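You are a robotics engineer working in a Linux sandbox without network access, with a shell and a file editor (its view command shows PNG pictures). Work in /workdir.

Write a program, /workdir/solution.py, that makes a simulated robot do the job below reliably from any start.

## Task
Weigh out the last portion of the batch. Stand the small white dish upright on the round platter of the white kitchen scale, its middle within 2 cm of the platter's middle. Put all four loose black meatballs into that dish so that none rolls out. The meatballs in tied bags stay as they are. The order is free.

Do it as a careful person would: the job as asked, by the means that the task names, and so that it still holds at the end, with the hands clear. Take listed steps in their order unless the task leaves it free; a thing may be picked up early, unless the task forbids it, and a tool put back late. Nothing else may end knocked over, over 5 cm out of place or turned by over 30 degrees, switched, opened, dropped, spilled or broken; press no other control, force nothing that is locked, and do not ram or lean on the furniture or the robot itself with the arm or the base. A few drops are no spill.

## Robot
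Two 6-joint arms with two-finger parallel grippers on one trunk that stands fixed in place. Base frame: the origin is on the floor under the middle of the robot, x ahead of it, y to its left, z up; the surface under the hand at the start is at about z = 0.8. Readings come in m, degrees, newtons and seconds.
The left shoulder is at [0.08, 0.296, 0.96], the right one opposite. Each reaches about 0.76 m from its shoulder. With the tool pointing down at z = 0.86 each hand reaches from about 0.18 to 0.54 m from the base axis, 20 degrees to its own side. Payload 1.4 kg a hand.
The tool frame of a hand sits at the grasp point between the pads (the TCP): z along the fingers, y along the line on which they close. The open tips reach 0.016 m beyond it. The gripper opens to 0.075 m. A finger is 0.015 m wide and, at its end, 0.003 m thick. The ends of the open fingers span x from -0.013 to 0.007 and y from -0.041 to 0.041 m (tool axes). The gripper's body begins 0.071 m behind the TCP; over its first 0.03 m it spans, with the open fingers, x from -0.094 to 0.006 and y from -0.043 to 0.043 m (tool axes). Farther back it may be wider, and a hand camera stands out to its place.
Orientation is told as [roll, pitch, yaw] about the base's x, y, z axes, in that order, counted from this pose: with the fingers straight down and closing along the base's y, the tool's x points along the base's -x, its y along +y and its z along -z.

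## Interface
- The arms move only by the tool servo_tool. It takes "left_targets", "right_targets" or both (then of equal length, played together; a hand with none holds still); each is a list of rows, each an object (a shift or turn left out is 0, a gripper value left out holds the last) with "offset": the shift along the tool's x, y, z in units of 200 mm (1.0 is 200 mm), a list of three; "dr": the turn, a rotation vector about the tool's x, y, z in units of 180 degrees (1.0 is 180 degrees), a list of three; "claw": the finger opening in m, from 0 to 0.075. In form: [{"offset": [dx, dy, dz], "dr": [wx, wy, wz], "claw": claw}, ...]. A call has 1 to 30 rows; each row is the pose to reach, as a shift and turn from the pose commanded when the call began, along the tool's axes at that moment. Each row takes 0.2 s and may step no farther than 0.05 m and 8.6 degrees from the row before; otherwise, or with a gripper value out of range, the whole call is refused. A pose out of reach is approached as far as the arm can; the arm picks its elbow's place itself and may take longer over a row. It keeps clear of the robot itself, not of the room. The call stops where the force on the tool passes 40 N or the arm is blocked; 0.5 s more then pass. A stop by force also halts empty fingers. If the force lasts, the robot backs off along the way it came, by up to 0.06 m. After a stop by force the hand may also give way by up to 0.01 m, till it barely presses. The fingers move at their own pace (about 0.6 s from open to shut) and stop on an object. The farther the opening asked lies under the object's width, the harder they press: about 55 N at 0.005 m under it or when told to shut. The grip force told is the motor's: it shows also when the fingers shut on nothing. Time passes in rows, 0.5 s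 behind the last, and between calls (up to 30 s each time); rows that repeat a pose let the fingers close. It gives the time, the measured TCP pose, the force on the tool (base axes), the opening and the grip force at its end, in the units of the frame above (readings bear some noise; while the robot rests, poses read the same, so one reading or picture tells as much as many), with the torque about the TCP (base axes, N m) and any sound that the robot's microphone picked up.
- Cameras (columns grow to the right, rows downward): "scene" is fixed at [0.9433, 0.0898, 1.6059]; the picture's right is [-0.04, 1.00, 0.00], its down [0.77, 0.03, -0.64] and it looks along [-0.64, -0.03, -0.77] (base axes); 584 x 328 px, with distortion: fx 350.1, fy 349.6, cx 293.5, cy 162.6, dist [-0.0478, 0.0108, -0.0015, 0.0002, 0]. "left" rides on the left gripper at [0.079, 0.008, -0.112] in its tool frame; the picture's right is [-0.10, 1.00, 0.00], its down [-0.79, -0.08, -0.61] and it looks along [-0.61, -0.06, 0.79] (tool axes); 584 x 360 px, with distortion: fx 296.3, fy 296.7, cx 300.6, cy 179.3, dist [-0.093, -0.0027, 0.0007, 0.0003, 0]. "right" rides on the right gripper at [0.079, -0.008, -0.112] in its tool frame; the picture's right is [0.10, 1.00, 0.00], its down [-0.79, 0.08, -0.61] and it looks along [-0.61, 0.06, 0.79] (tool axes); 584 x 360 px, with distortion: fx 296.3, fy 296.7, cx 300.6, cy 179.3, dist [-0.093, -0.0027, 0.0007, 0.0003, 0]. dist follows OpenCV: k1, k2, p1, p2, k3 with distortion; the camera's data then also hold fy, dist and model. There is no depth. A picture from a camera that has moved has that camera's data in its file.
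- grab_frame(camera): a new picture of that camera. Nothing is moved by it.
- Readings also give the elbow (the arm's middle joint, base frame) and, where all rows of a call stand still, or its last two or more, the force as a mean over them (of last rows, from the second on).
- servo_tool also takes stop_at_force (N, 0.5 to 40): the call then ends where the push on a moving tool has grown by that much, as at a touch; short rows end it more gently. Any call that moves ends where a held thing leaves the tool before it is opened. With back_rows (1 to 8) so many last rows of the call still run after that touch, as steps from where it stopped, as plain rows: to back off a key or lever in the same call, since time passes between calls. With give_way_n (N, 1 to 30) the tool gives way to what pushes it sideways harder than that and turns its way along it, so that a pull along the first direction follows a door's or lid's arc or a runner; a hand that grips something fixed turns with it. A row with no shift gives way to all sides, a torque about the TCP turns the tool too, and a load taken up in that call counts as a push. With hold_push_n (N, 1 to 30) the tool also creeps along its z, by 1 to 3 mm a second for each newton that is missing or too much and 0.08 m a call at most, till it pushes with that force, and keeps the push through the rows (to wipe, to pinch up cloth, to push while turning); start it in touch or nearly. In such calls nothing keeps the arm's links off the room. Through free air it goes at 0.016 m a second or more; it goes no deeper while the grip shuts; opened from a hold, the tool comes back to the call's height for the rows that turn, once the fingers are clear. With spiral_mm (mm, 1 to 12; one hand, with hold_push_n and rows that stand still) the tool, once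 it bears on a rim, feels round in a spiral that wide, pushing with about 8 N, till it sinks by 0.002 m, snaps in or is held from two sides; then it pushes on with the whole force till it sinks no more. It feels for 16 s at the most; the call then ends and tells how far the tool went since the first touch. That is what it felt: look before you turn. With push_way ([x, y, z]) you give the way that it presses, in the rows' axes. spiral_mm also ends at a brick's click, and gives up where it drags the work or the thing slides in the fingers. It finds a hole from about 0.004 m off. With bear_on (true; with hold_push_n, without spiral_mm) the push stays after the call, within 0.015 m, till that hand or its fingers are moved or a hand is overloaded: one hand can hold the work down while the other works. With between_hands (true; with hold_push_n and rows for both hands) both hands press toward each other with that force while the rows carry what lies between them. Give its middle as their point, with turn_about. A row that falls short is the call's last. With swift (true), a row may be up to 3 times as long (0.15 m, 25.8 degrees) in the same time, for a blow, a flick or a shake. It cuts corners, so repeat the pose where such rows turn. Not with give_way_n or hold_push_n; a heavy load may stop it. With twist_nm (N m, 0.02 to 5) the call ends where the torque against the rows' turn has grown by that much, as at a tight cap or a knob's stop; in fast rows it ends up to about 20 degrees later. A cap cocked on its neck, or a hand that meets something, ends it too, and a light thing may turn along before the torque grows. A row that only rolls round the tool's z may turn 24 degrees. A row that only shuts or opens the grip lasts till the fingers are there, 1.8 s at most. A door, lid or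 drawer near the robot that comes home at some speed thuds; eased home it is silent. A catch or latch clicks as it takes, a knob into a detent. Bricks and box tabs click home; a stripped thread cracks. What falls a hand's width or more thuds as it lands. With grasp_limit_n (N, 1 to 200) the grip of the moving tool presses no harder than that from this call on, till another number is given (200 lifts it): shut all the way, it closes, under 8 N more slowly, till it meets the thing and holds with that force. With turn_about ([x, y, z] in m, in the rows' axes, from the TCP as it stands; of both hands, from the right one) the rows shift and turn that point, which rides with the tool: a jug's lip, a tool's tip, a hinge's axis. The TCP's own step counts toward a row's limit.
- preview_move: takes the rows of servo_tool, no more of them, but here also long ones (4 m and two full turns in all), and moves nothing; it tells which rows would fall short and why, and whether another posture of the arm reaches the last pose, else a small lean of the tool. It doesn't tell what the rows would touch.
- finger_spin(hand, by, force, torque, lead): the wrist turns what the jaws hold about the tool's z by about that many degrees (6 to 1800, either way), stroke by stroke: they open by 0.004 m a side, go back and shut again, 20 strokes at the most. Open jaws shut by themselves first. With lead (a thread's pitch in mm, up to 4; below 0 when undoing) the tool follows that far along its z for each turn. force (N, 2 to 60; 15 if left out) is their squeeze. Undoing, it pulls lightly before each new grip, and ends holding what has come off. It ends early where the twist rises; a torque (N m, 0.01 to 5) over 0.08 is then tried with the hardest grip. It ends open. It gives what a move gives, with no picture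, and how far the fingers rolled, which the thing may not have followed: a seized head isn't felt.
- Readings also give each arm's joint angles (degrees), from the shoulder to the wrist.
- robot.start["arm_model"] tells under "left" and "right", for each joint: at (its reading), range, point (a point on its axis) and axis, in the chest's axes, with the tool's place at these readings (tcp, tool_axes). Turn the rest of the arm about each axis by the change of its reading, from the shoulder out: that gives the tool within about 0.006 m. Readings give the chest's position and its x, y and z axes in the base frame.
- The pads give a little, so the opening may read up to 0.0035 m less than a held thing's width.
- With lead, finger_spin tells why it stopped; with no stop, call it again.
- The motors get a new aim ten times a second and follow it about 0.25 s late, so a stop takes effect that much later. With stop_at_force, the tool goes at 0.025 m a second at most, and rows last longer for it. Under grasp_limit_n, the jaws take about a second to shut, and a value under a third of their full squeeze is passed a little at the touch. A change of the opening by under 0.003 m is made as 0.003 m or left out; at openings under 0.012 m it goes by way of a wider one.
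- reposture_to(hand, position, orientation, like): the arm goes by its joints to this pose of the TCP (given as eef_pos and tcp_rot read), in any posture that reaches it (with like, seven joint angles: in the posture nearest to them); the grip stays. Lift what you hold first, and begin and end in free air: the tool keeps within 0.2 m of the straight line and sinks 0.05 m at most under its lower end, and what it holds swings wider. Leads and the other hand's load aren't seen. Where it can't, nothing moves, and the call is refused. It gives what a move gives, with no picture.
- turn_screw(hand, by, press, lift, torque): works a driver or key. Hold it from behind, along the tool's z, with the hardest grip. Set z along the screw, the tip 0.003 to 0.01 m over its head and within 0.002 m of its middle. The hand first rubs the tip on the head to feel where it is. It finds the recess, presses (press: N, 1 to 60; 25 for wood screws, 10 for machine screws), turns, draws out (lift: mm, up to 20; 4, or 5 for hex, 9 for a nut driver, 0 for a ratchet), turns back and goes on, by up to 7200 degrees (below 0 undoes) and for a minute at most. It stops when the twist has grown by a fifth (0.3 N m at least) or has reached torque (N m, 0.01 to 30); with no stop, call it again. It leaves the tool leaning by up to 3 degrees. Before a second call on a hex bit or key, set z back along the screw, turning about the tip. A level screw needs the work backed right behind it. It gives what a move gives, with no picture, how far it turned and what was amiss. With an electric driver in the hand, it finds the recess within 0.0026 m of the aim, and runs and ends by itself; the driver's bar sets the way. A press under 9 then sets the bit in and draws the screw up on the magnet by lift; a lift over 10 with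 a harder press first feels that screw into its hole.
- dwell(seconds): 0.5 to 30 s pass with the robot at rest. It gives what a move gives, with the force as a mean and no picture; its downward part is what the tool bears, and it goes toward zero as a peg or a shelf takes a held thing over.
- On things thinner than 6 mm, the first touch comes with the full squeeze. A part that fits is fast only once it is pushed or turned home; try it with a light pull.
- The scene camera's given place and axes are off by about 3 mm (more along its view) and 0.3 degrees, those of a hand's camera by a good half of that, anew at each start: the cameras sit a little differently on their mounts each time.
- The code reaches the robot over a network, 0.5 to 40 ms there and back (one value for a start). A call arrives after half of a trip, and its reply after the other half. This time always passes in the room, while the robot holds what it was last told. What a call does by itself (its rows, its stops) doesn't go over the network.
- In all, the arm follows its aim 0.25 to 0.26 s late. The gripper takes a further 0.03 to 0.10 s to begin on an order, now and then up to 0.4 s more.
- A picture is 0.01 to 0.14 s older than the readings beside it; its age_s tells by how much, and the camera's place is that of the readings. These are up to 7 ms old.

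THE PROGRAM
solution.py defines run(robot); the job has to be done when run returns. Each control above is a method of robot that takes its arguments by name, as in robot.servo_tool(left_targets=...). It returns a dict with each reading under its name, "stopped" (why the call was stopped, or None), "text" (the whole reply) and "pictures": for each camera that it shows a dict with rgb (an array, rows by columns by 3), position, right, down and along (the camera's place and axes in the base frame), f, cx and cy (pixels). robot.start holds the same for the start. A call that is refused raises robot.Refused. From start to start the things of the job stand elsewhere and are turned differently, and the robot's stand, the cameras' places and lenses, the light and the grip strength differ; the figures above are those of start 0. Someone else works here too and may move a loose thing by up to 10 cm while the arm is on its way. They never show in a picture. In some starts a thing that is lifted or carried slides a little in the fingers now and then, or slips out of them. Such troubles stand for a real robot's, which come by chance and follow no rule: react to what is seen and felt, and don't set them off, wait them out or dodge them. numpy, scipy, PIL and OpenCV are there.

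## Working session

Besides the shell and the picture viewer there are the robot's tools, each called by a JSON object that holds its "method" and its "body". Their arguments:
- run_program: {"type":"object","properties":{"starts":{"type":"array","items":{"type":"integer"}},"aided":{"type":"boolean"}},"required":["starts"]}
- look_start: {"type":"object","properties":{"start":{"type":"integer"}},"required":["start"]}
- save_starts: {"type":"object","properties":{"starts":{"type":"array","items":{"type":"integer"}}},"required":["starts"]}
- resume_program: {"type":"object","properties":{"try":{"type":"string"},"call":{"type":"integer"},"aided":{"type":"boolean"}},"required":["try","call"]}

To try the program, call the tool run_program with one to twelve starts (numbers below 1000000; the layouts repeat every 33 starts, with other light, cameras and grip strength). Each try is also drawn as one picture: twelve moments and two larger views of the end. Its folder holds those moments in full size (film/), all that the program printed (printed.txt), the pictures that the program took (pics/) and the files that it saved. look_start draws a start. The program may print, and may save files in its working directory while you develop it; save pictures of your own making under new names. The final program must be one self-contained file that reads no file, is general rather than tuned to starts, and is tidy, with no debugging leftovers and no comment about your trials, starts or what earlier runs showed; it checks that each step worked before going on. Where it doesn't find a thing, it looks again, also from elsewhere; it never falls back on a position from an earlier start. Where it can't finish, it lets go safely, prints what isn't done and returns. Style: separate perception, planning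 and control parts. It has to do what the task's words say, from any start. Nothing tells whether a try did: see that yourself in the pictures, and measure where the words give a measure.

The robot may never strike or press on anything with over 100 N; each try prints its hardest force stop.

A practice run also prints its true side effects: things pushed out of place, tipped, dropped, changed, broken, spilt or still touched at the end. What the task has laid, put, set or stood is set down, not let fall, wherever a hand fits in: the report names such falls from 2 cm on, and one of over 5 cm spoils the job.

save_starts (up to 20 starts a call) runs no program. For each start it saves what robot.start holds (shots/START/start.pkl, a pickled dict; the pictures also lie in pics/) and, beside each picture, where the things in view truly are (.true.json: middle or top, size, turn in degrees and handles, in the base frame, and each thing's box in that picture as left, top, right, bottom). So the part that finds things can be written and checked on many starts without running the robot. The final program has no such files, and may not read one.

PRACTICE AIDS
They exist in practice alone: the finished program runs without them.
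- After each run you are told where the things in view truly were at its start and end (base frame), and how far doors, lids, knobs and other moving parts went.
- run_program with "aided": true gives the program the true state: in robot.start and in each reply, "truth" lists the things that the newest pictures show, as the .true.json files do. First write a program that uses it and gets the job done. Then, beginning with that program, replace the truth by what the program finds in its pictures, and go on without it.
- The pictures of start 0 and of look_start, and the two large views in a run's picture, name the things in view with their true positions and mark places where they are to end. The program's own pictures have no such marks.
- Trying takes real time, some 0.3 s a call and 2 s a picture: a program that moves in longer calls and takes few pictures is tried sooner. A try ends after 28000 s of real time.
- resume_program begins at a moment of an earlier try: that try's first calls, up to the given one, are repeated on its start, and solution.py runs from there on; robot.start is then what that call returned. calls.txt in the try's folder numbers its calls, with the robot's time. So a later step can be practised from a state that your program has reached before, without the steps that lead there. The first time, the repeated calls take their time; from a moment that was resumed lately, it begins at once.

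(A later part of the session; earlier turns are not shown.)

```bash
cd /workdir/dev && cat src/c_eyes.py src/d_planning.py
```

```text
def resting_spots(estimate, place):
    """A grid of the centres that a ball can have in the tray, or elsewhere on the table."""
    spots = ground_grid(TABLE + BALL_RADIUS).reshape(-1, 3)
    from_rim = box_distance(to_local(estimate['tray'], spots), TRAY_OPENING)
    if place == 'tray':
        return spots[from_rim < -0.018] + TRAY_FLOOR * UP
    on_scale = to_local(estimate['scale'], spots)
    spots[box_distance(on_scale - [SCALE_OFFSET, 0, 0], SCALE_BOX) < -0.005, 2] += SCALE_HEIGHT
    spots[np.linalg.norm(on_scale[:, :2], axis=1) < PLATTER_RADIUS, 2] = TABLE + PLATTER_HEIGHT + BALL_RADIUS
    return spots[(from_rim > 0.005) & (np.linalg.norm((spots - estimate['dish'][:3])[:, :2], axis=1) > 0.036)]


def ball_outlines(camera, centres, radius, count=20):
    return centres[:, None] + radius * ring(count) @ np.swapaxes(camera.facing(centres), 1, 2)


def share_in_sight(estimate, camera, centres):
    return estimate.in_sight(camera, ball_outlines(camera, centres, BALL_RADIUS)).mean(1)


def ball_scores(estimate, camera, spots):
    """How much of a sharp outline of a ball's size each spot has, less what is light within it."""
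    outlines = ball_outlines(camera, spots, BALL_RADIUS)
    visible = estimate.in_sight(camera, outlines)
    centres = camera.project(spots)[:, None]
    spokes = camera.project(outlines) - centres
    ways, gradient, votes = unit(spokes), camera.gradient(1.0), 0
    for share in np.linspace(0.8, 1.2, 7):
        slopes = sample(gradient, centres + share * spokes)
        outward = (slopes * ways).sum(-1) - np.abs(slopes[..., 0] * ways[..., 1] - slopes[..., 1] * ways[..., 0])
        votes = np.maximum(votes, np.tanh(outward / 0.07) * (1 - 5 * (share - 1) ** 2))
    core = np.median(sample(camera.light, centres + 0.4 * spokes), axis=1, keepdims=True)
    light = np.clip((sample(camera.light, centres + 0.7 * spokes) - core - 0.25) / 0.3, 0, 1)
    return ((votes - 1.5 * light) * visible).sum(1) / np.maximum(visible.sum(1), 14)


def find_balls(estimate, camera, spots, least):
    """The centres of the balls at these spots that score at least that much, the clearest first."""
    spots = spots[estimate.in_sight(camera, spots)]
    cores = np.median(sample(camera.light, camera.project(ball_outlines(camera, spots, 0.5 * BALL_RADIUS, 8))), axis=1)
    spots = spots[cores < np.percentile(camera.light, 90) - 0.65]
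    scores, found = ball_scores(estimate, camera, spots), []
    while scores.max(initial=0) > least:
        distances = np.linalg.norm(spots - spots[scores.argmax()], axis=1)
        weights = np.maximum(scores - 0.85 * scores.max(), 0) * (distances < 0.006)
        found.append((weights @ spots / weights.sum(), scores.max()))
        scores = scores * (distances > 1.5 * BALL_RADIUS)
    return found


def find_balls_in_dish(estimate, camera, most):
    """The centres, in the dish's frame, of at most so many balls that best cover what is dark inside the dish."""
    dish, grid = estimate['dish'], ground_grid(0.0, ((-0.05, 0.051),) * 2).reshape(-1, 3)
    radii = np.linalg.norm(grid, axis=1)
    mouth = to_base(dish, grid[radii < DISH_RADIUS - 0.004] + DISH_HEIGHT * UP)
    mouth = mouth[camera.sees(mouth)]
    around = to_base(dish, grid[np.abs(radii - DISH_RADIUS) < 0.003] + DISH_HEIGHT * UP)
    white = np.percentile(sample(camera.light, camera.project(around)), 70)
    dark = np.clip((white - 0.6 - sample(camera.light, camera.project(mouth))) / 0.15, -1, 1)
    spots = grid[radii < 0.0255] + (DISH_FLOOR + BALL_RADIUS) * UP
    rays, offsets = unit(mouth - camera.position), to_base(dish, spots) - camera.position
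    covers = (offsets ** 2).sum(1)[:, None] - (offsets @ rays.T) ** 2 < (0.95 * BALL_RADIUS) ** 2
    apart = np.linalg.norm(spots[:, None] - spots, axis=-1) > 1.7 * BALL_RADIUS
    price = 0.25 * np.pi * (BALL_RADIUS / GRID_STEP) ** 2

    def with_best_added(chosen):
        gains = covers @ (dark * ~covers[chosen].any(0)) * apart[chosen].all(0)
        return chosen + [gains.argmax()] if gains.max() > price and len(chosen) < most else chosen

    trials = []
    for first in np.flatnonzero(covers @ dark > price)[::5] if most > 0 else ():
        chosen = [first]
        for _ in range(BALL_COUNT - 1):
            chosen = with_best_added(chosen)
        for _ in range(2 * BALL_COUNT):
            chosen = with_best_added(chosen[1:])
        trials.append(chosen)
    return spots[max(trials, key=lambda chosen: dark @ covers[chosen].any(0) - price * len(chosen), default=[])]


def cover_hand(view, tcp, axes, opening):
    """Leave the gripper out of its own camera's picture."""
    body = np.array([(x, y, z) for x in (-0.094, 0.0065) for y in (-0.055, 0.055) for z in (-0.064, -0.09)])
    for levels in (FINGER[:3, 0], FINGER[2:, 0]):
        for finger in finger_points(opening, levels):
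            view.cover(finger.reshape(-1, 3) @ axes.T + tcp, 5)
    view.cover(body @ axes.T + tcp, 5)


class Eyes:
    """Takes pictures and keeps the estimate up to date with them."""

    FITS = {'scale': 0.45, 'tray': 0.36, 'dish': 0.45, 'ball': 0.33}
    CLEAR_BALL = 0.48

    def __init__(self, robot, arm, other_arm):
        self.robot, self.arm, self.other_arm = robot, arm, other_arm
        self.estimate = Estimate(arm.kinematics)
        view, (tcp, tool) = View(robot.start['pictures']['left']), arm.kinematics.forward(arm.joints)
        self.mount = (view.position - tcp) @ tool, tool.T @ view.axes

    def take(self, camera, hidden):
        """A new picture in which the robot is covered, and with it these points of the tool frame."""
        picture = self.robot.grab_frame(camera=camera)['pictures'][camera]
        if camera == 'scene':
            view = View(picture)
            self.estimate.loosen('scene', Estimate.DRIFT['scene'])
            for part in (arm_parts(self.estimate.arm(), self.arm.joints, self.arm.opening)
                         + arm_parts(self.other_arm.kinematics, self.other_arm.joints, FULLY_OPEN)):
                self.estimate.camera(view).cover(part, 3)
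            return view
        view = View(picture, self.arm.joints).placed(*self.mount)
        self.estimate.loosen('arm', Estimate.DRIFT['arm'])
        if self.arm.opening > FULLY_OPEN - 0.0005:
            fitted, fits = self.estimate.fitted(view, ['fingers'])
            if fits.get('fingers', 0) > 0.7:
                self.estimate = fitted
        tcp, axes = self.estimate.arm().forward(view.joints)
        cover_hand(self.estimate.camera(view), tcp, axes, self.arm.opening)
        self.estimate.camera(view).cover(hidden @ axes.T + tcp, 8)
        return view

    def track(self, view):
        """Correct the estimate by the things that fit the picture; give those and the ones that don't fit."""
        names, missed = sorted(self.estimate.known), set()
        while names:
            fitted, fits = self.estimate.fitted(view, names)
            worst = min(fits, key=lambda name: fits[name] - self.FITS[name], default=None)
            if worst is None or fits[worst] >= self.FITS[worst]:
                self.estimate = fitted
                return set(fits), missed
            names.remove(worst)
            missed.add(worst)
        return set(), missed

    def search(self, view, name):
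        """Look for a thing all over the table, and forget it if it isn't found."""
        camera = self.estimate.camera(view)
        self.estimate.known.discard(name)
        if name != 'dish':
            score, pose = search_outline(camera, name, range(-180, 180, 4) if name == 'scale' else range(-90, 90, 3))
        elif 'scale' in self.estimate.known:
            def from_scale(grid):
                return box_distance(to_local(self.estimate['scale'], grid) - [SCALE_OFFSET, 0, 0], SCALE_BOX)
            score, pose = max(search_dish(camera, TABLE, lambda grid: from_scale(grid) > 0.02),
                              search_dish(camera, TABLE + PLATTER_HEIGHT, lambda grid: from_scale(grid) < 0),
                              key=lambda pair: pair[0])
        else:
            return
        if score > {'scale': 0.45, 'tray': 0.33, 'dish': 0.65}[name]:
            self.estimate.place(name, pose)

    def look(self, camera, search=False, hidden=NO_POINTS):
        """Take a picture and learn from it. With search, things that are unknown or have moved are sought."""
        view = self.take(camera, hidden)
        self.estimate.loosen('dish', Estimate.DRIFT['dish'])
        before = copy.deepcopy(self.estimate)
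        seen, missed = self.track(view)
        wanted = [name for name in ('scale', 'tray', 'dish')
                  if name not in self.estimate.known or (name in missed and camera == 'scene')]
        if search and wanted:
            self.estimate = before
            for name in wanted:
                self.search(view, name)
            seen, missed = self.track(view)
            self.estimate.known -= missed & set(wanted)
        return Sight(self.estimate.camera(view), seen, missed)

    def balls(self, sights, place):
        """The centres of the balls at that place that any of these sights shows."""
        spots, balls = resting_spots(self.estimate, place), []
        for sight in sights:
            for centre, _ in find_balls(self.estimate, sight.camera, spots, self.CLEAR_BALL):
                if all(np.linalg.norm(centre - other) > 1.5 * BALL_RADIUS for other in balls):
                    balls.append(centre)
        return balls

    def balls_in_dish(self, sight, most):
        return find_balls_in_dish(self.estimate, sight.camera, most)


Sight = namedtuple('Sight', 'camera seen missed')


# ====================================================================== planning

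# A pose of the tool at a thing: the TCP's offset from the thing, the tool's axes, the way from there
# to where the approach begins, and the opening that the fingers have room for.
Grip = namedtuple('Grip', 'offset axes retreat opening')


class Setback(Exception):
    """A step can't be done or didn't work."""


class Slip(Setback):
    """The fingers have lost what they were to hold."""


class Obstacles:
    """The things that the hand and its load have to keep clear of."""

    def __init__(self, estimate, balls=(), without=()):
        self.poses = {name: estimate[name] for name in estimate.known - {'ball', *without}}
        self.balls = list(balls)

    def distance(self, points):
        """Signed distances of points from the things. A floor counts as a little farther than it is."""
        z = points[..., 2]
        gaps = [z - TABLE + 0.002, np.maximum(SIDE_LIMIT - points[..., 1], z - SIDE_HEIGHT)]
        if 'tray' in self.poses:
            local = to_local(self.poses['tray'], points)
            inset = -box_distance(local, TRAY_BOX)
            gaps.append(self.from_section(inset, local[..., 2], TRAY_SECTION))
        if 'dish' in self.poses:
            local = to_local(self.poses['dish'], points)
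            radius = np.linalg.norm(local[..., :2], axis=-1)
            gaps.append(self.from_section(radius, local[..., 2], DISH_SECTION) - DISH_WALL / 2)
        if 'scale' in self.poses:
            local = to_local(self.poses['scale'], points)
            gaps.append(np.maximum(box_distance(local - [SCALE_OFFSET, 0, 0], SCALE_BOX), local[..., 2] - PLATTER_HEIGHT))
        gaps += [np.linalg.norm(points - ball, axis=-1) - BALL_RADIUS + 0.002 for ball in self.balls]
        return np.min(gaps, 0)

    @staticmethod
    def from_section(across, z, section):
        beneath = z < np.interp(across, *section.T, left=-1, right=-1)
        return section_distance(across, z, section) * np.where(beneath, -1, 1)

    def room(self, tcps, axes, points):
        """The least distance of points in the tool frame from the things, for each tool pose."""
        return self.distance(points @ np.swapaxes(axes, 1, 2) + tcps[:, None]).min(1)


def combinations(*ranges):
    return [values.ravel() for values in np.meshgrid(*ranges, indexing='ij')]


def angle_between(axes, other):
    return np.degrees(np.linalg.norm(rotvec_of(axes @ other.T), axis=-1))


def ball_points():
    return BALL_RADIUS * unit(np.array([way for way in itertools.product((-1.0, 0.0, 1.0), repeat=3) if any(way)]))


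def dish_points():
    profile = [(0.022, 0.0), *(DISH_SECTION[1:] + [DISH_WALL / 2, 0])]
    return np.vstack([radius * ring(12) + z * UP for radius, z in profile])


def serving_spots(served):
    """Spots for the next ball in the dish's frame, and costs that grow as they leave less room for four in a ring."""
    spots = 0.02 * ring(24) + (DISH_FLOOR + BALL_RADIUS) * UP
    gaps = np.linalg.norm(spots[:, None] - served, axis=-1)
    misfits = [sum((np.roll(gaps[:, i], 6 * corner) for i, corner in enumerate(corners)), np.zeros(len(spots)))
               for corners in itertools.permutations((1, 2, 3), len(served))]
    lifts = np.sqrt(np.maximum((2 * BALL_RADIUS) ** 2 - gaps ** 2, 0)).max(1, initial=0)
    return spots, lifts, 300 * np.min(misfits, 0) + 300 * lifts


class Planner:
    """Plans from the arm's present joint angles, with the arm and the things as they are now estimated."""

    def __init__(self, kinematics, joints, obstacles):
        self.kinematics, self.joints, self.obstacles = kinematics, joints, obstacles
        self.tcp, self.axes = kinematics.forward(joints)

    def choose(self, thing, offsets, axes, retreats, costs, opening, wanted=0.007, least=-0.002):
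        """The cost and the best of these grips. What is lacking of the wanted room adds steeply to the costs."""
        costs = costs + 0.012 * angle_between(axes, self.axes)
        points, best = hand_points(opening), (np.inf, None)
        for batch in np.array_split(np.argsort(costs), len(costs) // 150 + 1):
            if costs[batch[0]] >= best[0]:
                break
            usable = np.ones(len(batch), bool)
            for share in (0, 1):
                q, reached = self.kinematics.inverse(thing + offsets[batch] + share * retreats[batch], axes[batch])
                usable &= reached & self.kinematics.at_ease(q)
            batch = batch[usable]
            if len(batch):
                room = np.min([self.obstacles.room(thing + offsets[batch] + share * retreats[batch], axes[batch], points)
                               for share in (0, 0.15, 0.35, 0.65)], 0)
                lacking = 1000 * np.maximum(wanted - room, 0)
                totals = np.where(room > least, costs[batch] + 0.7 * lacking + 0.3 * lacking ** 2, np.inf)
                i = batch[totals.argmin()]
                best = min(best, (totals.min(), Grip(offsets[i], axes[i], retreats[i], opening)), key=lambda pair: pair[0])
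        return best

    @staticmethod
    def best_of(choices, purpose):
        cost, grip = min(choices, key=lambda pair: pair[0])
        if np.isinf(cost):
            raise Setback(f'no room or reach to {purpose}')
        return grip

    def orientations(self, place, headings, pitches, leans):
        """Axes of the tool at a place, and a cost that grows as they depart from straight down."""
        heading, pitch, lean = combinations(headings, pitches, leans)
        costs = 0.005 * np.abs(heading) + 0.04 * np.abs(pitch) + 0.08 * np.abs(lean)
        return tool_axes(self.kinematics.heading(place) + heading, pitch, lean), costs

    def lookout(self, place, distance):
        """Joint angles at which the hand's camera has a clear view of a place."""
        axes, costs = self.orientations(place, (-30, 0, 30), range(0, 60, 4), (0,))
        offsets = -axes @ [0.15 * distance, 0, distance]
        grip = self.best_of([self.choose(place, offsets, axes, 0 * offsets, costs, FULLY_OPEN, 0.03, 0.02)], 'look')
        return self.joints_at(place + grip.offset, grip.axes)

    def take_ball(self, ball):
        axes, costs = self.orientations(ball, range(-90, 91, 10), range(-15, 51, 3), (-12, -6, 0, 6, 12))
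        retreats = -axes[..., 2] * (0.062 / -axes[:, 2, 2])[:, None]
        options = [(BALL_GRIP, 0.044, 0.0), (BALL_GRIP, 0.038, 1.5), (BALL_GRIP + [0.002, 0, 0.001], 0.038, 2.5)]
        return self.best_of([self.choose(ball, -axes @ point, axes, retreats, costs + extra, opening)
                             for point, opening, extra in options], 'take a meatball')

    def serve_ball(self, dish, served, held, width):
        """Where and how to let go of a ball that is held at this point of the tool: far spots first, and low."""
        spots, lifts, crowding = serving_spots(served)
        crowding -= 100 * spots @ self.bearing(dish[:3])[0]
        axes, costs = self.orientations(dish[:3], range(-90, 91, 15), range(0, 51, 6), (-24, -12, 0, 12, 24))
        which, drop, way = combinations(np.argsort(crowding)[:8], (0.006, 0.009, 0.012, 0.015), range(len(axes)))
        drop = np.maximum(drop, lifts[which] + 0.001)
        centres = to_base(dish, spots[which]) + drop[:, None] * UP
        retreats = 0.045 * unit(UP - 1.5 * axes[way, :, 2])
        choice = self.choose(dish[:3], centres - dish[:3] - axes[way] @ held, axes[way], retreats,
                             0.6 * costs[way] + crowding[which] + 450 * drop, width + 0.008, 0.0055)
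        return self.best_of([choice], 'set the meatball into the dish')

    def take_dish(self, dish, goal):
        """A pinch on the rim, with the fingers along the wall, that also lets the dish be set down at the goal."""
        azimuth, spin = combinations(range(0, 360, 5), (-90, 90))
        around = turn_about(2, azimuth)
        axes = around @ turn_about(1, RIM_SLOPE) @ turn_about(2, spin) @ DOWN_POSE
        offsets = around @ RIM_POINT - axes @ RIM_GRIP
        outward = turn(-10 * self.bearing(goal)[1])
        q, reached = self.kinematics.inverse(goal + offsets @ outward.T, outward @ axes)
        reached &= self.kinematics.at_ease(q)
        costs = np.array([0.0 if reached[spin == way].any() else 20.0 for way in spin])
        tilt = axes_of(np.append(dish[:5], 0))
        axes, offsets = tilt @ axes, offsets @ tilt.T
        costs += 0.02 * np.abs(self.kinematics.inverse(dish[:3] + offsets, axes)[0][:, 5])
        retreats = -0.06 * axes[..., 2]
        return self.best_of([self.choose(dish[:3], offsets, axes, retreats, costs + extra, opening, 0.005, -0.005)
                             for opening, extra in ((0.028, 0.0), (0.02, 1.5), (0.014, 4.0))], 'take the dish')

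    def set_dish(self, goal, dish):
        """The tool's pose that stands the held dish, now at this pose, on the goal, as level as the reach allows."""
        outward, sideways = self.bearing(goal)
        yaw, tilt, short = combinations(range(0, 360, 6), (0, 3, 6, 9, 12), (0.0, 0.004, 0.008))
        level = turn(-tilt[:, None] * sideways) @ turn_about(2, yaw) @ axes_of(dish).T
        feet = DISH_SECTION[1, 0] * np.sin(np.radians(tilt))[:, None] * UP - short[:, None] * outward
        axes, offsets = level @ self.axes, feet + level @ (self.tcp - dish[:3])
        retreats = np.tile(0.025 * UP - 0.012 * outward, (len(axes), 1))
        return self.best_of([self.choose(goal, offsets, axes, retreats, 0.7 * tilt + 700 * short, 0.02, 0.004)],
                            'set the dish down')

    def bearing(self, place):
        """The level directions away from the shoulder, and to the left of that, at a place."""
        return turn_about(2, self.kinematics.heading(place)).T[:2]

    def joints_at(self, tcp, axes):
        q, reached = self.kinematics.inverse(tcp, axes)
        if not np.all(reached):
            raise Setback('a pose is out of reach')
        return q

    def line(self, tcp, swing=0.0):
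        """A joint path that takes the tool along a straight line while the fingers swing outward."""
        shares = np.linspace(0, 1, 7)[1:, None]
        sideways = self.bearing(self.tcp)[1]
        return self.joints_at(self.tcp + shares * (tcp - self.tcp), turn(-swing * shares * sideways) @ self.axes)

    def rise(self, shift):
        """A straight joint path upward, along which the fingers swing outward as far as the reach calls for."""
        for swing in range(0, 30, 2):
            try:
                return self.line(self.tcp + shift, swing)
            except Setback:
                continue
        return np.array([self.joints - shift[2] / 0.008 * SHOULDER])

    def transit(self, goal, points):
        """A joint path to the goal, arched by the shoulder no more than it takes to clear the things."""
        shares = np.linspace(0, 1, 21)[:, None]
        paths = [self.joints + shares * (goal - self.joints) - arch * np.sin(np.pi * shares) ** 0.6 * SHOULDER
                 for arch in (0, 2, 4, 6, 9, 12, 16, 22)]
        for path in paths:
            room = self.obstacles.room(*self.kinematics.forward(path), points)
            if np.all(room >= np.minimum(0.018, np.interp(shares[:, 0], (0, 1), room[[0, -1]])) - 0.002):
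                return path[1:]
        raise Setback('no clear path')
```

```bash
cd /workdir/dev && cat src/e_control.py src/f_job.py
```

```text
# ======================================================================= control

class Arm:
    """Moves an arm along joint paths.

    A joint trails its command by its play, so the command leads the aim by that much; at a reversal
    the lead changes over gradually. What the joints still miss their aim by is learned as a bias,
    which holds through short moves.
    """

    PLAY = np.array([0.18, 0.78, 0.27, 0.35, 0.25, 0.27])
    LEAD_RATE = np.array([4.0, 2.0, 1.5, 1.5, 4.0, 4.0])
    BIAS_GAIN = 0.65
    LEAST_STEP = 0.003
    TOUCH, PINCH, NO_LIMIT = 0.35, 0.95, 200

    def __init__(self, robot, hand):
        self.robot, self.hand = robot, hand
        self.kinematics = Kinematics(robot.start, hand)
        self.read(robot.start)
        self.start_afresh()

    def start_afresh(self):
        self.aim, self.lead, self.bias = self.joints, np.zeros(6), np.zeros(6)

    def read(self, reply):
        self.joints = np.array(reply[f'{self.hand}_joint angles'])[self.kinematics.used]
        self.opening, self.squeeze = reply[f'{self.hand}_opening'], reply[f'{self.hand}_grip_force']

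    def send(self, rows, **options):
        try:
            reply = self.robot.servo_tool(**{f'{self.hand}_targets': rows}, **options)
        except self.robot.Refused as refusal:
            raise Setback(f'a move was refused ({refusal})') from refusal
        self.read(reply)
        return reply

    def move(self, commands):
        """Go through these commands, of which the first is the present one."""
        tcps, axes = self.kinematics.forward(commands)
        reply = self.send([{'offset': (shift / 0.2).tolist(), 'dr': (twist / np.pi).tolist()}
                           for shift, twist in zip((tcps[1:] - tcps[0]) @ axes[0], rotvec_of(axes[0].T @ axes[1:]))])
        if reply['stopped'] or 'out of reach' in reply['text']:
            self.start_afresh()
            raise (Slip if 'left the tool' in reply['text'] else Setback)(reply['stopped'] or 'a row was out of reach')

    def rows_along(self, commands, step):
        """Commands at even steps along these, the first and the last included."""
        tcps, axes = self.kinematics.forward(commands)
        turned = np.degrees(np.linalg.norm(rotvec_of(axes[1:] @ np.swapaxes(axes[:-1], 1, 2)), axis=1))
        lengths = np.maximum(np.linalg.norm(np.diff(tcps, axis=0), axis=1) / step, turned / 5.5)
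        marks = np.append(0, np.cumsum(lengths + 1e-6))
        times = np.append(np.linspace(0, marks[-1], int(marks[-1]) + 2), marks[-1])
        return np.stack([np.interp(times, marks, column) for column in commands.T], -1)

    def follow(self, path, step, blocked=False):
        """Go along a joint path in rows no longer than step. A miss that came from being blocked fades out."""
        kept = np.clip(1.5 - np.abs(path - self.joints).max(1, keepdims=True) / 16, 0, 1)
        if blocked:
            kept *= np.linspace(0.8, 0, len(path))[:, None]
        biases = kept * (self.bias + self.BIAS_GAIN * (self.aim - self.bias - self.joints))
        commands = [self.aim + self.lead]
        for aim, share in itertools.product(path + biases, (0.25, 1.0)):
            change = share * (aim - self.aim)
            self.aim, self.lead = self.aim + change, np.clip(self.lead + self.LEAD_RATE * change, -self.PLAY, self.PLAY)
            commands.append(self.aim + self.lead)
        self.bias = biases[-1]
        rows = self.rows_along(np.array(commands), step)
        try:
            for first in range(0, len(rows) - 1, 30):
                self.move(rows[first:first + 31])
        except Slip:
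            if not self.grips():
                raise
            self.follow(path[np.abs(path - self.joints).max(1).argmin():], step)
        if np.linalg.norm(np.subtract(*self.kinematics.forward(np.array([path[-1], self.joints]))[0])) > 0.025:
            raise Setback('the hand did not arrive')

    def set_fingers(self, opening):
        self.send([{'claw': float(opening)}], grasp_limit_n=self.NO_LIMIT)

    def shut(self, force):
        """Close the fingers on a hard thing with no more than this force, and let them settle."""
        self.send([{'claw': 0.0}], grasp_limit_n=force)
        self.read(self.robot.dwell(seconds=0.7))

    def mean_squeeze(self, count):
        readings = [self.squeeze]
        while len(readings) < count:
            self.read(self.robot.dwell(seconds=0.5))
            readings.append(self.squeeze)
        return np.mean(readings)

    def grips(self):
        """Whether the fingers press on something."""
        return self.squeeze > 2 * self.TOUCH or self.mean_squeeze(3) > self.TOUCH

    def pinch(self, widest, narrowest):
        """Take a soft thing of about such a width lightly, and tell whether it was there.

        The fingers overshoot if they close any farther once they touch. So every try is their one
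        least step from just clear of the thing, and a try that comes out too loose is begun anew.
        """
        wide = widest + self.LEAST_STEP
        while wide > narrowest + self.LEAST_STEP:
            self.set_fingers(wide)
            for _ in range(2):
                self.set_fingers(self.opening - 0.85 * self.LEAST_STEP)
            squeeze = self.mean_squeeze(3 if self.squeeze > self.TOUCH / 2 else 1)
            if squeeze > self.PINCH:
                return True
            wide = min(self.opening + (0.005 if squeeze > self.TOUCH else 0.004), wide - 0.0006)
        return False
# =========================================================================== job

# A thing in the fingers: its points, its origin and its upright in the tool frame, and where it was taken.
Load = namedtuple('Load', 'name points origin upright home')


class Job:
    """Looks, does the next step, checks it, and repeats."""

    STEP_LIMIT = 8
    DISH_FORCE = 30

    def __init__(self, robot):
        self.arm, self.other_arm = Arm(robot, 'left'), Arm(robot, 'right')
        self.eyes = Eyes(robot, self.arm, self.other_arm)
        self.load = None
        self.loose, self.served = [], NO_POINTS
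        self.delivered = self.setbacks = 0

    @property
    def estimate(self):
        return self.eyes.estimate

    def planner(self, without=()):
        balls = [*self.loose, *to_base(self.estimate['dish'], self.served)]
        if self.holds('dish'):
            balls, without = self.loose, ['dish']
        return Planner(self.estimate.arm(), self.arm.joints, Obstacles(self.estimate, balls, without))

    def tool(self):
        return self.estimate.arm().forward(self.arm.joints)

    def holds(self, name):
        return self.load is not None and self.load.name == name

    # ---- moves

    def travel(self, goal):
        points = np.vstack([hand_points(self.arm.opening), self.load.points if self.load else NO_POINTS])
        self.arm.follow(self.planner().transit(goal, points), 0.016 if self.load else 0.028)

    def hover(self, thing, grip):
        self.travel(self.planner().joints_at(thing + grip.offset + grip.retreat, grip.axes))

    def slide(self, thing, grip, share):
        """Go along the grip's approach till that share of it is left."""
        self.arm.follow(self.planner().line(thing + grip.offset + share * grip.retreat), 0.008)

    def land(self, thing, grip):
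        """Go to the end of the grip's approach without pushing on against anything; give what is still missing."""
        for share in (0.009 / np.linalg.norm(grip.retreat), 0, 0):
            self.slide(thing, grip, share)
            miss = np.linalg.norm(thing + grip.offset + share * grip.retreat - self.tool()[0])
            if miss > 0.008 or (share == 0 and miss < 0.003):
                break
        return np.linalg.norm(thing + grip.offset - self.tool()[0])

    def rise(self, height, way=UP, blocked=False):
        self.arm.follow(self.planner().rise(height * way), 0.01, blocked)

    def open_to(self, opening):
        if abs(opening - self.arm.opening) > 0.003:
            self.arm.set_fingers(opening)

    def park_other_arm(self):
        planner = Planner(self.other_arm.kinematics, self.other_arm.joints, Obstacles(self.estimate))
        lifted = planner.rise(max(PARKING[2] - planner.tcp[2], 0.01) * UP)
        self.other_arm.follow(np.array([*lifted, planner.joints_at(PARKING, tool_axes(-25, 0))]), 0.03)

    # ---- looking

    def lookouts(self):
        yield np.array([0.36, 0.15, TABLE]), 0.22
        for name, along, distance in (('dish', 0, 0.1), ('tray', -0.09, 0.15)):
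            if name in self.estimate.known:
                yield to_base(self.estimate[name], np.array([along, 0, 0.02])), distance
        for x, y in ((0.45, -0.08), (0.3, 0.34), (0.3, 0.0), (0.5, 0.3)):
            yield np.array([x, y, TABLE]), 0.22

    def survey(self):
        """Look from one place after another till the things are found, and a loose ball if one is left."""
        self.estimate.known.discard('ball')
        counted = False
        for place, distance in self.lookouts():
            self.travel(self.planner().lookout(place, distance))
            self.open_to(FULLY_OPEN)
            sights = [self.eyes.look(camera, search=True) for camera in ('scene', 'left')]
            if not self.estimate.known >= {'scale', 'tray', 'dish'}:
                continue
            self.loose = self.eyes.balls(sights, 'tray')
            if not counted:
                self.served, counted = self.eyes.balls_in_dish(sights[0], BALL_COUNT - len(self.loose)), True
            if not self.loose and min(len(self.served), self.delivered) < BALL_COUNT:
                self.loose = self.eyes.balls(sights, 'elsewhere')
                if not self.loose:
                    continue
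            return
        if not counted:
            raise Setback('the scale, the tray or the dish is not to be seen')

    def confirm(self, name):
        """Look again, and give up the step if the thing is in sight and isn't where it was."""
        missed = False
        for camera in ('left', 'scene'):
            sight = self.eyes.look(camera, hidden=self.load.points if self.holds('ball') else NO_POINTS)
            if name in sight.seen:
                return
            missed |= name in sight.missed
        if missed:
            raise Setback(f'the {name} is not where it was')

    def platter(self):
        return to_base(self.estimate['scale'], PLATTER_HEIGHT * UP)

    def dish_is_placed(self, slack):
        offset = self.estimate['dish'][:3] - self.platter()
        return np.linalg.norm(offset[:2]) < slack and abs(offset[2]) < 0.01

    # ---- taking a thing

    def reach_for(self, name, plan):
        """Bring the open fingers round a thing, and look at it twice on the way."""
        grip = plan()
        self.open_to(grip.opening)
        self.hover(self.estimate[name][:3], grip)
        self.confirm(name)
        grip = plan()
        self.open_to(grip.opening)
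        self.hover(self.estimate[name][:3], grip)
        self.slide(self.estimate[name][:3], grip, 0.42)
        self.confirm(name)
        if self.land(self.estimate[name][:3], grip) > 0.006:
            raise Setback(f'something is in the way of the fingers at the {name}')
        return grip

    def note_load(self, name, points, home):
        """Note how a thing with these points of its own lies in the fingers."""
        (tcp, axes), pose = self.tool(), self.estimate[name]
        self.load = Load(name, (to_base(pose, points) - tcp) @ axes, (pose[:3] - tcp) @ axes, axes_of(pose)[:, 2] @ axes, home)

    def load_origin(self):
        tcp, axes = self.tool()
        return tcp + axes @ self.load.origin

    def let_go(self, opening):
        self.load = None
        self.arm.set_fingers(opening)

    # ---- the dish

    def take_dish(self):
        grip = self.reach_for('dish', lambda: self.planner(['dish']).take_dish(self.estimate['dish'], self.platter()))
        self.arm.shut(self.DISH_FORCE)
        if self.arm.opening > 0.0065:
            self.arm.set_fingers(0.018)
            self.slide(self.estimate['dish'][:3], grip, 0.06)
            self.arm.shut(self.DISH_FORCE)
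        self.note_load('dish', dish_points(), self.estimate['dish'][:3])
        self.rise(0.025)
        self.measure_dish_in_hand()

    def measure_dish_in_hand(self):
        tilt = np.cross(UP, self.tool()[1] @ self.load.upright)
        tilt = unit(tilt) * np.degrees(np.arcsin(np.linalg.norm(tilt)))
        self.estimate.place('dish', np.array([*self.load_origin(), *tilt[:2], 0]), Estimate.IN_HAND)
        sight = self.eyes.look('left')
        if 'dish' not in sight.seen:
            raise Setback('the dish is not seen in the fingers')
        self.note_load('dish', dish_points(), self.load.home)

    def stand_dish(self, goal):
        """Stand the held dish on the goal, which is asked for anew after each look."""
        self.hover(goal(), self.planner().set_dish(goal(), self.estimate['dish']))
        self.measure_dish_in_hand()
        grip = self.planner().set_dish(goal(), self.estimate['dish'])
        self.hover(goal(), grip)
        self.slide(goal(), grip, 0.4)
        if self.land(goal(), grip) > 0.012:
            raise Setback('something is in the way of the dish')
        self.estimate.place('dish', standing(*self.load_origin()[:2], goal()[2]))
        self.let_go(grip.opening)
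        self.rise(0.045, -grip.axes[:, 2])

    # ---- the balls

    def take_ball(self):
        self.estimate.place('ball', standing(*self.loose.pop(self.setbacks % len(self.loose))))
        self.reach_for('ball', lambda: self.planner().take_ball(self.estimate['ball'][:3]))
        self.estimate.known.discard('ball')
        if not self.arm.pinch(0.031, 0.021):
            raise Setback('no meatball is between the fingers')
        self.note_load('ball', ball_points(), self.estimate['ball'][:3])
        self.load = self.load._replace(origin=self.load.origin * [1, 0, 1])
        self.rise(0.055)
        self.check_ball_in_hand()

    def check_ball_in_hand(self):
        if not self.arm.grips():
            raise Slip('the meatball has slipped out of the fingers')

    def serve_ball(self):
        grip = self.planner().serve_ball(self.estimate['dish'], self.served[:3], self.load.origin, self.arm.opening + 0.001)
        self.hover(self.estimate['dish'][:3], grip._replace(retreat=1.3 * grip.retreat))
        for share in (0.5, None):
            self.check_ball_in_hand()
            self.confirm('dish')
            if share:
                self.slide(self.estimate['dish'][:3], grip, share)
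        self.land(self.estimate['dish'][:3], grip)
        self.check_ball_in_hand()
        centre = to_local(self.estimate['dish'], self.load_origin())
        if np.linalg.norm(centre[:2]) > DISH_RADIUS - BALL_RADIUS or centre[2] > DISH_HEIGHT + 1.5 * BALL_RADIUS:
            raise Setback('the meatball does not get into the dish')
        self.let_go(grip.opening)
        self.delivered += 1
        self.slide(self.estimate['dish'][:3], grip, 1)

    # ---- setbacks

    def put_back(self):
        """Set the load down where it was taken."""
        home = self.load.home
        if self.holds('dish'):
            self.stand_dish(lambda: home)
            return
        grip = self.planner().take_ball(home + 0.002 * UP)
        self.hover(home, grip)
        self.slide(home, grip, 0.4)
        self.land(home + 0.002 * UP, grip)
        self.let_go(grip.opening)

    def lower_load(self):
        """Let go of the load as low as it gets where it is."""
        for _ in range(3):
            planner = self.planner()
            points = np.vstack([hand_points(self.arm.opening), self.load.points])
            room = planner.obstacles.room(planner.tcp[None], planner.axes[None], points)[0]
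            self.arm.follow(planner.line(planner.tcp - max(room - 0.002, 0) * UP), 0.008)
        self.let_go(self.arm.opening + 0.012)

    def withdraw(self):
        """Take the hand up into free air."""
        if not self.load:
            self.open_to(max(self.arm.opening, 0.02))
        self.rise(np.clip(TABLE + 0.1 - self.tool()[0][2], 0.01, 0.02 if self.holds('dish') else 0.1), blocked=True)

    def attempt(self, step):
        """Do a step, and tell whether it worked."""
        try:
            step()
            return True
        except Setback as setback:
            print(f'Setback: {setback}.')
            if isinstance(setback, Slip):
                self.load = None
            return False

    def recover(self):
        self.setbacks += 1
        self.attempt(self.withdraw)
        if self.load:
            for step in (self.put_back, self.lower_load, lambda: self.let_go(self.arm.opening + 0.012)):
                if self.load:
                    self.attempt(step)
            self.attempt(self.withdraw)

    # ---- the whole

    def move_dish(self):
        self.take_dish()
        self.stand_dish(self.platter)

    def move_ball(self):
        self.take_ball()
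        self.serve_ball()

    def next_step(self):
        if not self.dish_is_placed(0.016 if len(self.served) else 0.011):
            return self.move_dish
        return self.move_ball if self.loose else None

    def report(self):
        undone = []
        if not (self.estimate.known >= {'scale', 'dish'} and self.dish_is_placed(0.02)):
            undone.append("the dish is not seen in the middle of the scale's platter")
        if self.loose or len(self.served) < BALL_COUNT:
            undone.append(f'only {len(self.served)} of the {BALL_COUNT} meatballs are seen in the dish')
        print(f"Not done: {'; '.join(undone)}." if undone else 'Done: the dish stands on the platter with all the meatballs.')

    def run(self):
        self.attempt(self.park_other_arm)
        for steps_left in range(self.STEP_LIMIT, -1, -1):
            if self.attempt(self.survey):
                step = self.next_step()
                if step is None or not steps_left:
                    break
                if self.attempt(step):
                    continue
            self.recover()
        self.report()


def run(robot):
    Job(robot).run()
```

```bash
cd /workdir/dev && cat debug_tail.py && cat show.py && cat t_end.py && cat t_sq.py && ls . ../runs | head -150
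```

```text
# ---- practice-only logging
import pickle as _pk, time as _time, traceback as _tb
np.set_printoptions(precision=1, suppress=True, linewidth=200)
_LOG, _PICS, _NOW = [], [], {'t': 0, 'truth': {}}
def _say(*a): _LOG.append('%6.1f ' % _NOW['t'] + ' '.join(str(x) for x in a))
def _truth(r):
    if 'truth' in r:
        T = {}
        for t in r['truth']: T.setdefault(t['name'], []).append(t)
        _NOW['truth'] = T
def _wrap(cls, name, after=None, before=None):
    f = getattr(cls, name)
    def g(self, *a, **k):
        if before: before(self, *a, **k)
        r = f(self, *a, **k)
        if after: after(self, r, *a, **k)
        return r
    setattr(cls, name, g)
def _sent(self, r, rows, **o):
    _NOW['t'] = r['time']; _NOW['n'] = _NOW.get('n', 0) + 1
    extra = [l for l in r['text'].split('\n') if l and not l.startswith(('time', 'left_', 'right_', 'chest', 'left joints allow', 'right joints allow', 'truth'))]
    if (extra or r['stopped']) and 'claw' not in rows[0]: _say('TEXT', r['stopped'], str(extra)[:400])
    if 'claw' in rows[0]: _say('  claw %.3f -> %.4f grip %s' % (rows[0]['claw'], self.opening, r[self.hand + '_grip_force']))
    _NOW['F'] = r[self.hand + '_contact_force']
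def _moved(self, r, path, *a, **k):
    _say('  move', self.hand, self.kinematics.forward(self.joints)[0] * 1e3, 'miss', (self.kinematics.forward(self.joints)[0] - self.kinematics.forward(path[-1])[0]) * 1e3, 'F', _NOW['F'], 'open %.4f sq %.1f' % (self.opening, self.squeeze), 'sag', self.aim - self.joints)
def _landed(self, r, thing, grip):
    _say('  LANDED', (self.tool()[0] - thing - grip.offset) * 1e3, 'ang %.1f' % angle_between(self.tool()[1], grip.axes), 'F', _NOW['F'])
def _indish(self, r, sight, *a):
    _say('  in dish', np.round(r[:, :2] * 1e3).astype(int).tolist())
    for P in _PICS[-2:]:
        if P['free'] is sight.camera.free: P['balls'] += list(to_base(self.estimate['dish'], r))
def _prelook(self, camera, **k):
    _NOW['pre'] = self.estimate.arm().forward(self.arm.joints); _NOW['st'] = self.estimate.state.copy(); _NOW['fits'] = []
def _looked(self, sight, camera, **k):
    E = self.estimate; p, R = E.arm().forward(self.arm.joints); p0, R0 = _NOW['pre']
    th = ' '.join('%s%s' % (n[0], np.round((E[n][:3] - _NOW['st'][E.ROWS[n]][:3]) * 1e3, 1).tolist()) for n in ('dish', 'ball') if n in sight.seen)
    _say('LOOK #%d' % (len(_PICS)), camera, 'arm', (p - p0) * 1e3, '%.1fdeg' % np.degrees(np.linalg.norm(rotvec_of(R @ R0.T))), th, ' / '.join(' '.join('%s%.2f' % (n[0], x) for n, x in f.items()) for f in _NOW['fits'] if f), 'MISSED %s' % sight.missed if sight.missed else '')
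    _PICS.append(dict(camera=camera, picture=_NOW['pic'], q=self.arm.joints.copy(), opening=self.arm.opening, free=sight.camera.free, mount=self.mount, state=E.state.copy(), cov=E.cov.copy(), known=set(E.known), t=_NOW['t'], truth=_NOW['truth'], balls=[], step=_NOW.get('step')))
def _balls(self, r, sights, place, *a):
    _say('  balls', place, [np.round(b * 1e3).astype(int).tolist() for b in r])
    for P in _PICS[-2:]: P['balls'] += list(r)
def _planned(name):
    def f(self, g, thing, *a):
        p = np.asarray(thing)[:3] + g.offset
        room = min(self.obstacles.room((p + k * g.retreat)[None], g.axes[None], hand_points(g.opening))[0] for k in (0, .15, .35, .65))
        if name == 'serve_ball': _say('  spot', (g.offset + g.axes @ a[1]) * 1e3, 'held', a[1] * 1e3)
        _say('  plan', name, 'at', np.asarray(thing)[:3] * 1e3, 'off', g.offset * 1e3, 'tilt %.0f lean %.0f open %.0f room %.1f' % (np.degrees(np.arccos(-g.axes[2, 2])), np.degrees(np.arcsin(g.axes[2, 1])), g.opening * 1e3, room * 1e3), 'q', self.kinematics.inverse(p, g.axes)[0].round())
    return f
_wrap(Arm, 'send', _sent); _wrap(Arm, 'follow', _moved); _wrap(Job, 'land', _landed); _wrap(Eyes, 'balls_in_dish', _indish)
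_wrap(Eyes, 'look', _looked, _prelook); _wrap(Eyes, 'balls', _balls)
_wrap(Estimate, 'fitted', lambda s, r, *a: _NOW.setdefault('fits', []).append(r[1]))
for _n in ('take_ball', 'serve_ball', 'take_dish', 'set_dish'): _wrap(Planner, _n, _planned(_n))
for _n in ('survey', 'take_dish', 'stand_dish', 'take_ball', 'serve_ball', 'recover', 'put_back', 'lower_load'):
    _wrap(Job, _n, None, lambda s, *a, _n=_n, **k: (_NOW.update(step=_n), _say('==', _n, 'call', _NOW.get('n', 0))))
_wrap(Arm, 'pinch', lambda s, r, *a: _say('  PINCHED', r, '%.4f' % s.opening, 'dq', s.joints - _NOW['q0']), lambda s, *a: _NOW.update(q0=s.joints))
_wrap(Job, 'measure_dish_in_hand', lambda s, r: _say('  in hand', s.load.origin * 1e3, 'up', s.load.upright * 100, 'tilt', s.estimate['dish'][3:5], 'foot', s.estimate['dish'][:3] * 1e3))
_attempt = Job.attempt
def _attempted(self, step):
    def logged():
        try: step()
        except Setback as e:
            _say('SETBACK', e, '<', ' '.join(f.name for f in _tb.extract_tb(e.__traceback__) if f.name not in ('g', 'logged'))); raise
    return _attempt(self, logged)
Job.attempt = _attempted
_run = run
class _Robot:
    def __init__(s, robot): s.r = robot
    def __getattr__(s, n): return getattr(s.r, n)
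    def dwell(s, seconds):
        r = s.r.dwell(seconds=seconds); _NOW['n'] = _NOW.get('n', 0) + 1; _NOW['t'] = r['time']; _say('  settled %.4f grip %s' % (r['left_opening'], r['left_grip_force'])); return r
    def grab_frame(s, camera):
        r = s.r.grab_frame(camera=camera); _NOW['pic'] = r['pictures'][camera]; _NOW['n'] = _NOW.get('n', 0) + 1; _truth(r); return r
def run(robot):
    t = _time.time()
    try:
        _run(_Robot(robot))
    except BaseException:
        _say(_tb.format_exc()); raise
    finally:
        _say('real %.0f s, cpu %.0f s' % (_time.time() - t, _time.process_time()))
        open('dbg.txt', 'w').write('\n'.join(_LOG) + '\n')
        for P in _PICS: P['picture'] = dict(P['picture'], rgb=cv2.imencode('.png', P['picture']['rgb'])[1]); P['free'] = cv2.imencode('.png', P['free'])[1]
        _pk.dump(({k: v for k, v in robot.start.items() if k != 'pictures'}, _PICS), open('pics.pkl', 'wb'))
import sys,glob
from common import *
exec(source('abc'))
def read(run):
    import os
    d=f'/workdir/runs/{run}' if os.path.isdir(f'/workdir/runs/{run}') else glob.glob(f'/workdir/runs/{run}*')[0]; st,P=pickle.load(open(d+'/pics.pkl','rb'))
    for p in P: p['picture']['rgb']=cv2.imdecode(p['picture']['rgb'],1); p['free']=cv2.imdecode(p['free'],0)
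    return st,P
def restore(st,p):
    E=Estimate(Kinematics(st,'left')); E.state=p['state'].copy(); E.cov=p['cov'].copy(); E.known=set(p['known'])
    v=View(p['picture'],p['q'] if p['camera']=='left' else None); v.free=p['free']
    if p['camera']=='left':
        t,A=E.kinematics.forward(p['q']); v=v.placed(*p.get('mount',((v.position-t)@A,A.T@v.axes)))
    return E,v
if __name__=='__main__':
    st,P=read(sys.argv[1]); ims=[]; raw='raw' in sys.argv
    for i in [int(a) for a in sys.argv[2:] if a.lstrip('-').isdigit()]:
        p=P[i]; E,v=restore(st,p); im=p['picture']['rgb'].copy() if raw or not E.known else overlay(p['picture']['rgb'],E,v,sorted(E.known),1,extra=p['balls'])
        cv2.putText(im,f"{i} {p['step']}",(3,im.shape[0]-6),0,.5,(255,255,0),1); ims.append(im)
    save('a.png',grid(ims,3 if len(ims)>4 else 2))
import glob,pickle,sys,numpy as np
for pat in sys.argv[1:]:
  for d in sorted(glob.glob(f'/workdir/runs/{pat}*')):
    try: st,P=pickle.load(open(d+'/pics.pkl','rb'))
    except Exception: continue
    T=[p['truth'] for p in P if p['camera']=='scene' and len(p['truth'].get('black meatball',[]))==4]
    if not T or 'dip dish' not in T[-1]: continue
    T=T[-1]; c=np.array(T['dip dish'][0]['centre'])
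    print(d.split('/')[-1].replace('start',''),'dish t%d'%T['dip dish'][0]['tilt'],' '.join('r%.0f z%.0f t%d f%.0f|'%(np.hypot(*(np.array(b['centre'])-c)[:2])*1e3,(b['centre'][2]-c[2])*1e3,b['tilt'],(b['foot_top_z'][0]-.838)*1e3) for b in T['black meatball']))
import glob,re,sys,numpy as np
for d in sorted(glob.glob(f'/workdir/runs/{sys.argv[1]}*')):
    L=open(d+'/dbg.txt').read().split('\n'); out=[]
    for i,l in enumerate(L):
        if 'PINCHED True' in l:
            o=l.split('True')[1].split()[0]; pre=[];j=i-1
            while 'settled' in L[j]: pre.append(float(L[j].split()[-1])); j-=1
            pre.append(float(L[j].split()[-1])); v=[]
            for m in L[i+1:]:
                if ' claw ' in m: break
                x=re.search(r'(?:sq|grip) ([\d.]+)',m)
                if x: v.append(float(x.group(1)))
            out.append('%.1f: %.2f>%.2f(sd%.2f)'%(float(o)*1e3,np.mean(pre),np.mean(v),np.std(v)))
    print(d.split('/')[-1],' | '.join(out))
.:
an10.py
an4.py
an5.py
an6.py
an7.py
an8.py
an9.py
ba.pkl
ba.py
build.sh
cam.py
common.py
debug_tail.py
e1.py
e2.py
e3.py
e4.py
e5.py
e6.py
e7.py
errfit.py
g1.py
g2.py
g3.py
kin.py
mini.py
mot.py
plot.py
prep.pkl
prep.py
show.py
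src
src_bak_045
src_bak_056
src_v1
src_v2
t_balls.py
t_box.py
t_box2.py
t_dish.py
t_disp.py
t_end.py
t_final.py
t_g2.py
t_grip.py
t_grip2.py
t_grip3.py
t_grip4.py
t_grip5.py
t_grip6.py
t_grip7.py
t_hist.py
t_inn.py
t_plan.py
t_poll.py
t_refit.py
t_search.py
t_serve.py
t_sq.py
t_tilt.py
t_tour.py
v1.py
x_axes.py
x_grip.py
x_grip2.py

../runs:
003_start0
004_start0
005_start11
005_start4
005_start6
005_start8
006_start4
007_start4
007_start6
008_start0
008_start1
008_start2
008_start3
008_start5
008_start8
009_start4
010_start0
010_start12
010_start25
010_start3
010_start7
010_start8
011_start7
012_start7
013_start7
014_start7
015_start7
016_start2
017_start25
018_start0
019_start7
020_start7
021_start7
022_start7
023_start7
024_start7
025_start7
026_start0
027_start7
028_start7
029_start7
030_start7
031_start3
031_start7
032_start3
032_start7
033_start1
033_start10
033_start11
033_start13
033_start14
033_start2
033_start4
033_start5
033_start6
033_start9
034_start5
035_start5
036_start0
036_start5
037_start5
038_start5
039_start5
040_start5
041_start0
042_start1
042_start14
042_start5
042_start6
043_start0
044_start14
044_start15
044_start16
044_start17
044_start5
045_start15
045_start16
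045_start17
045_start18
045_start19
045_start20
045_start21
```

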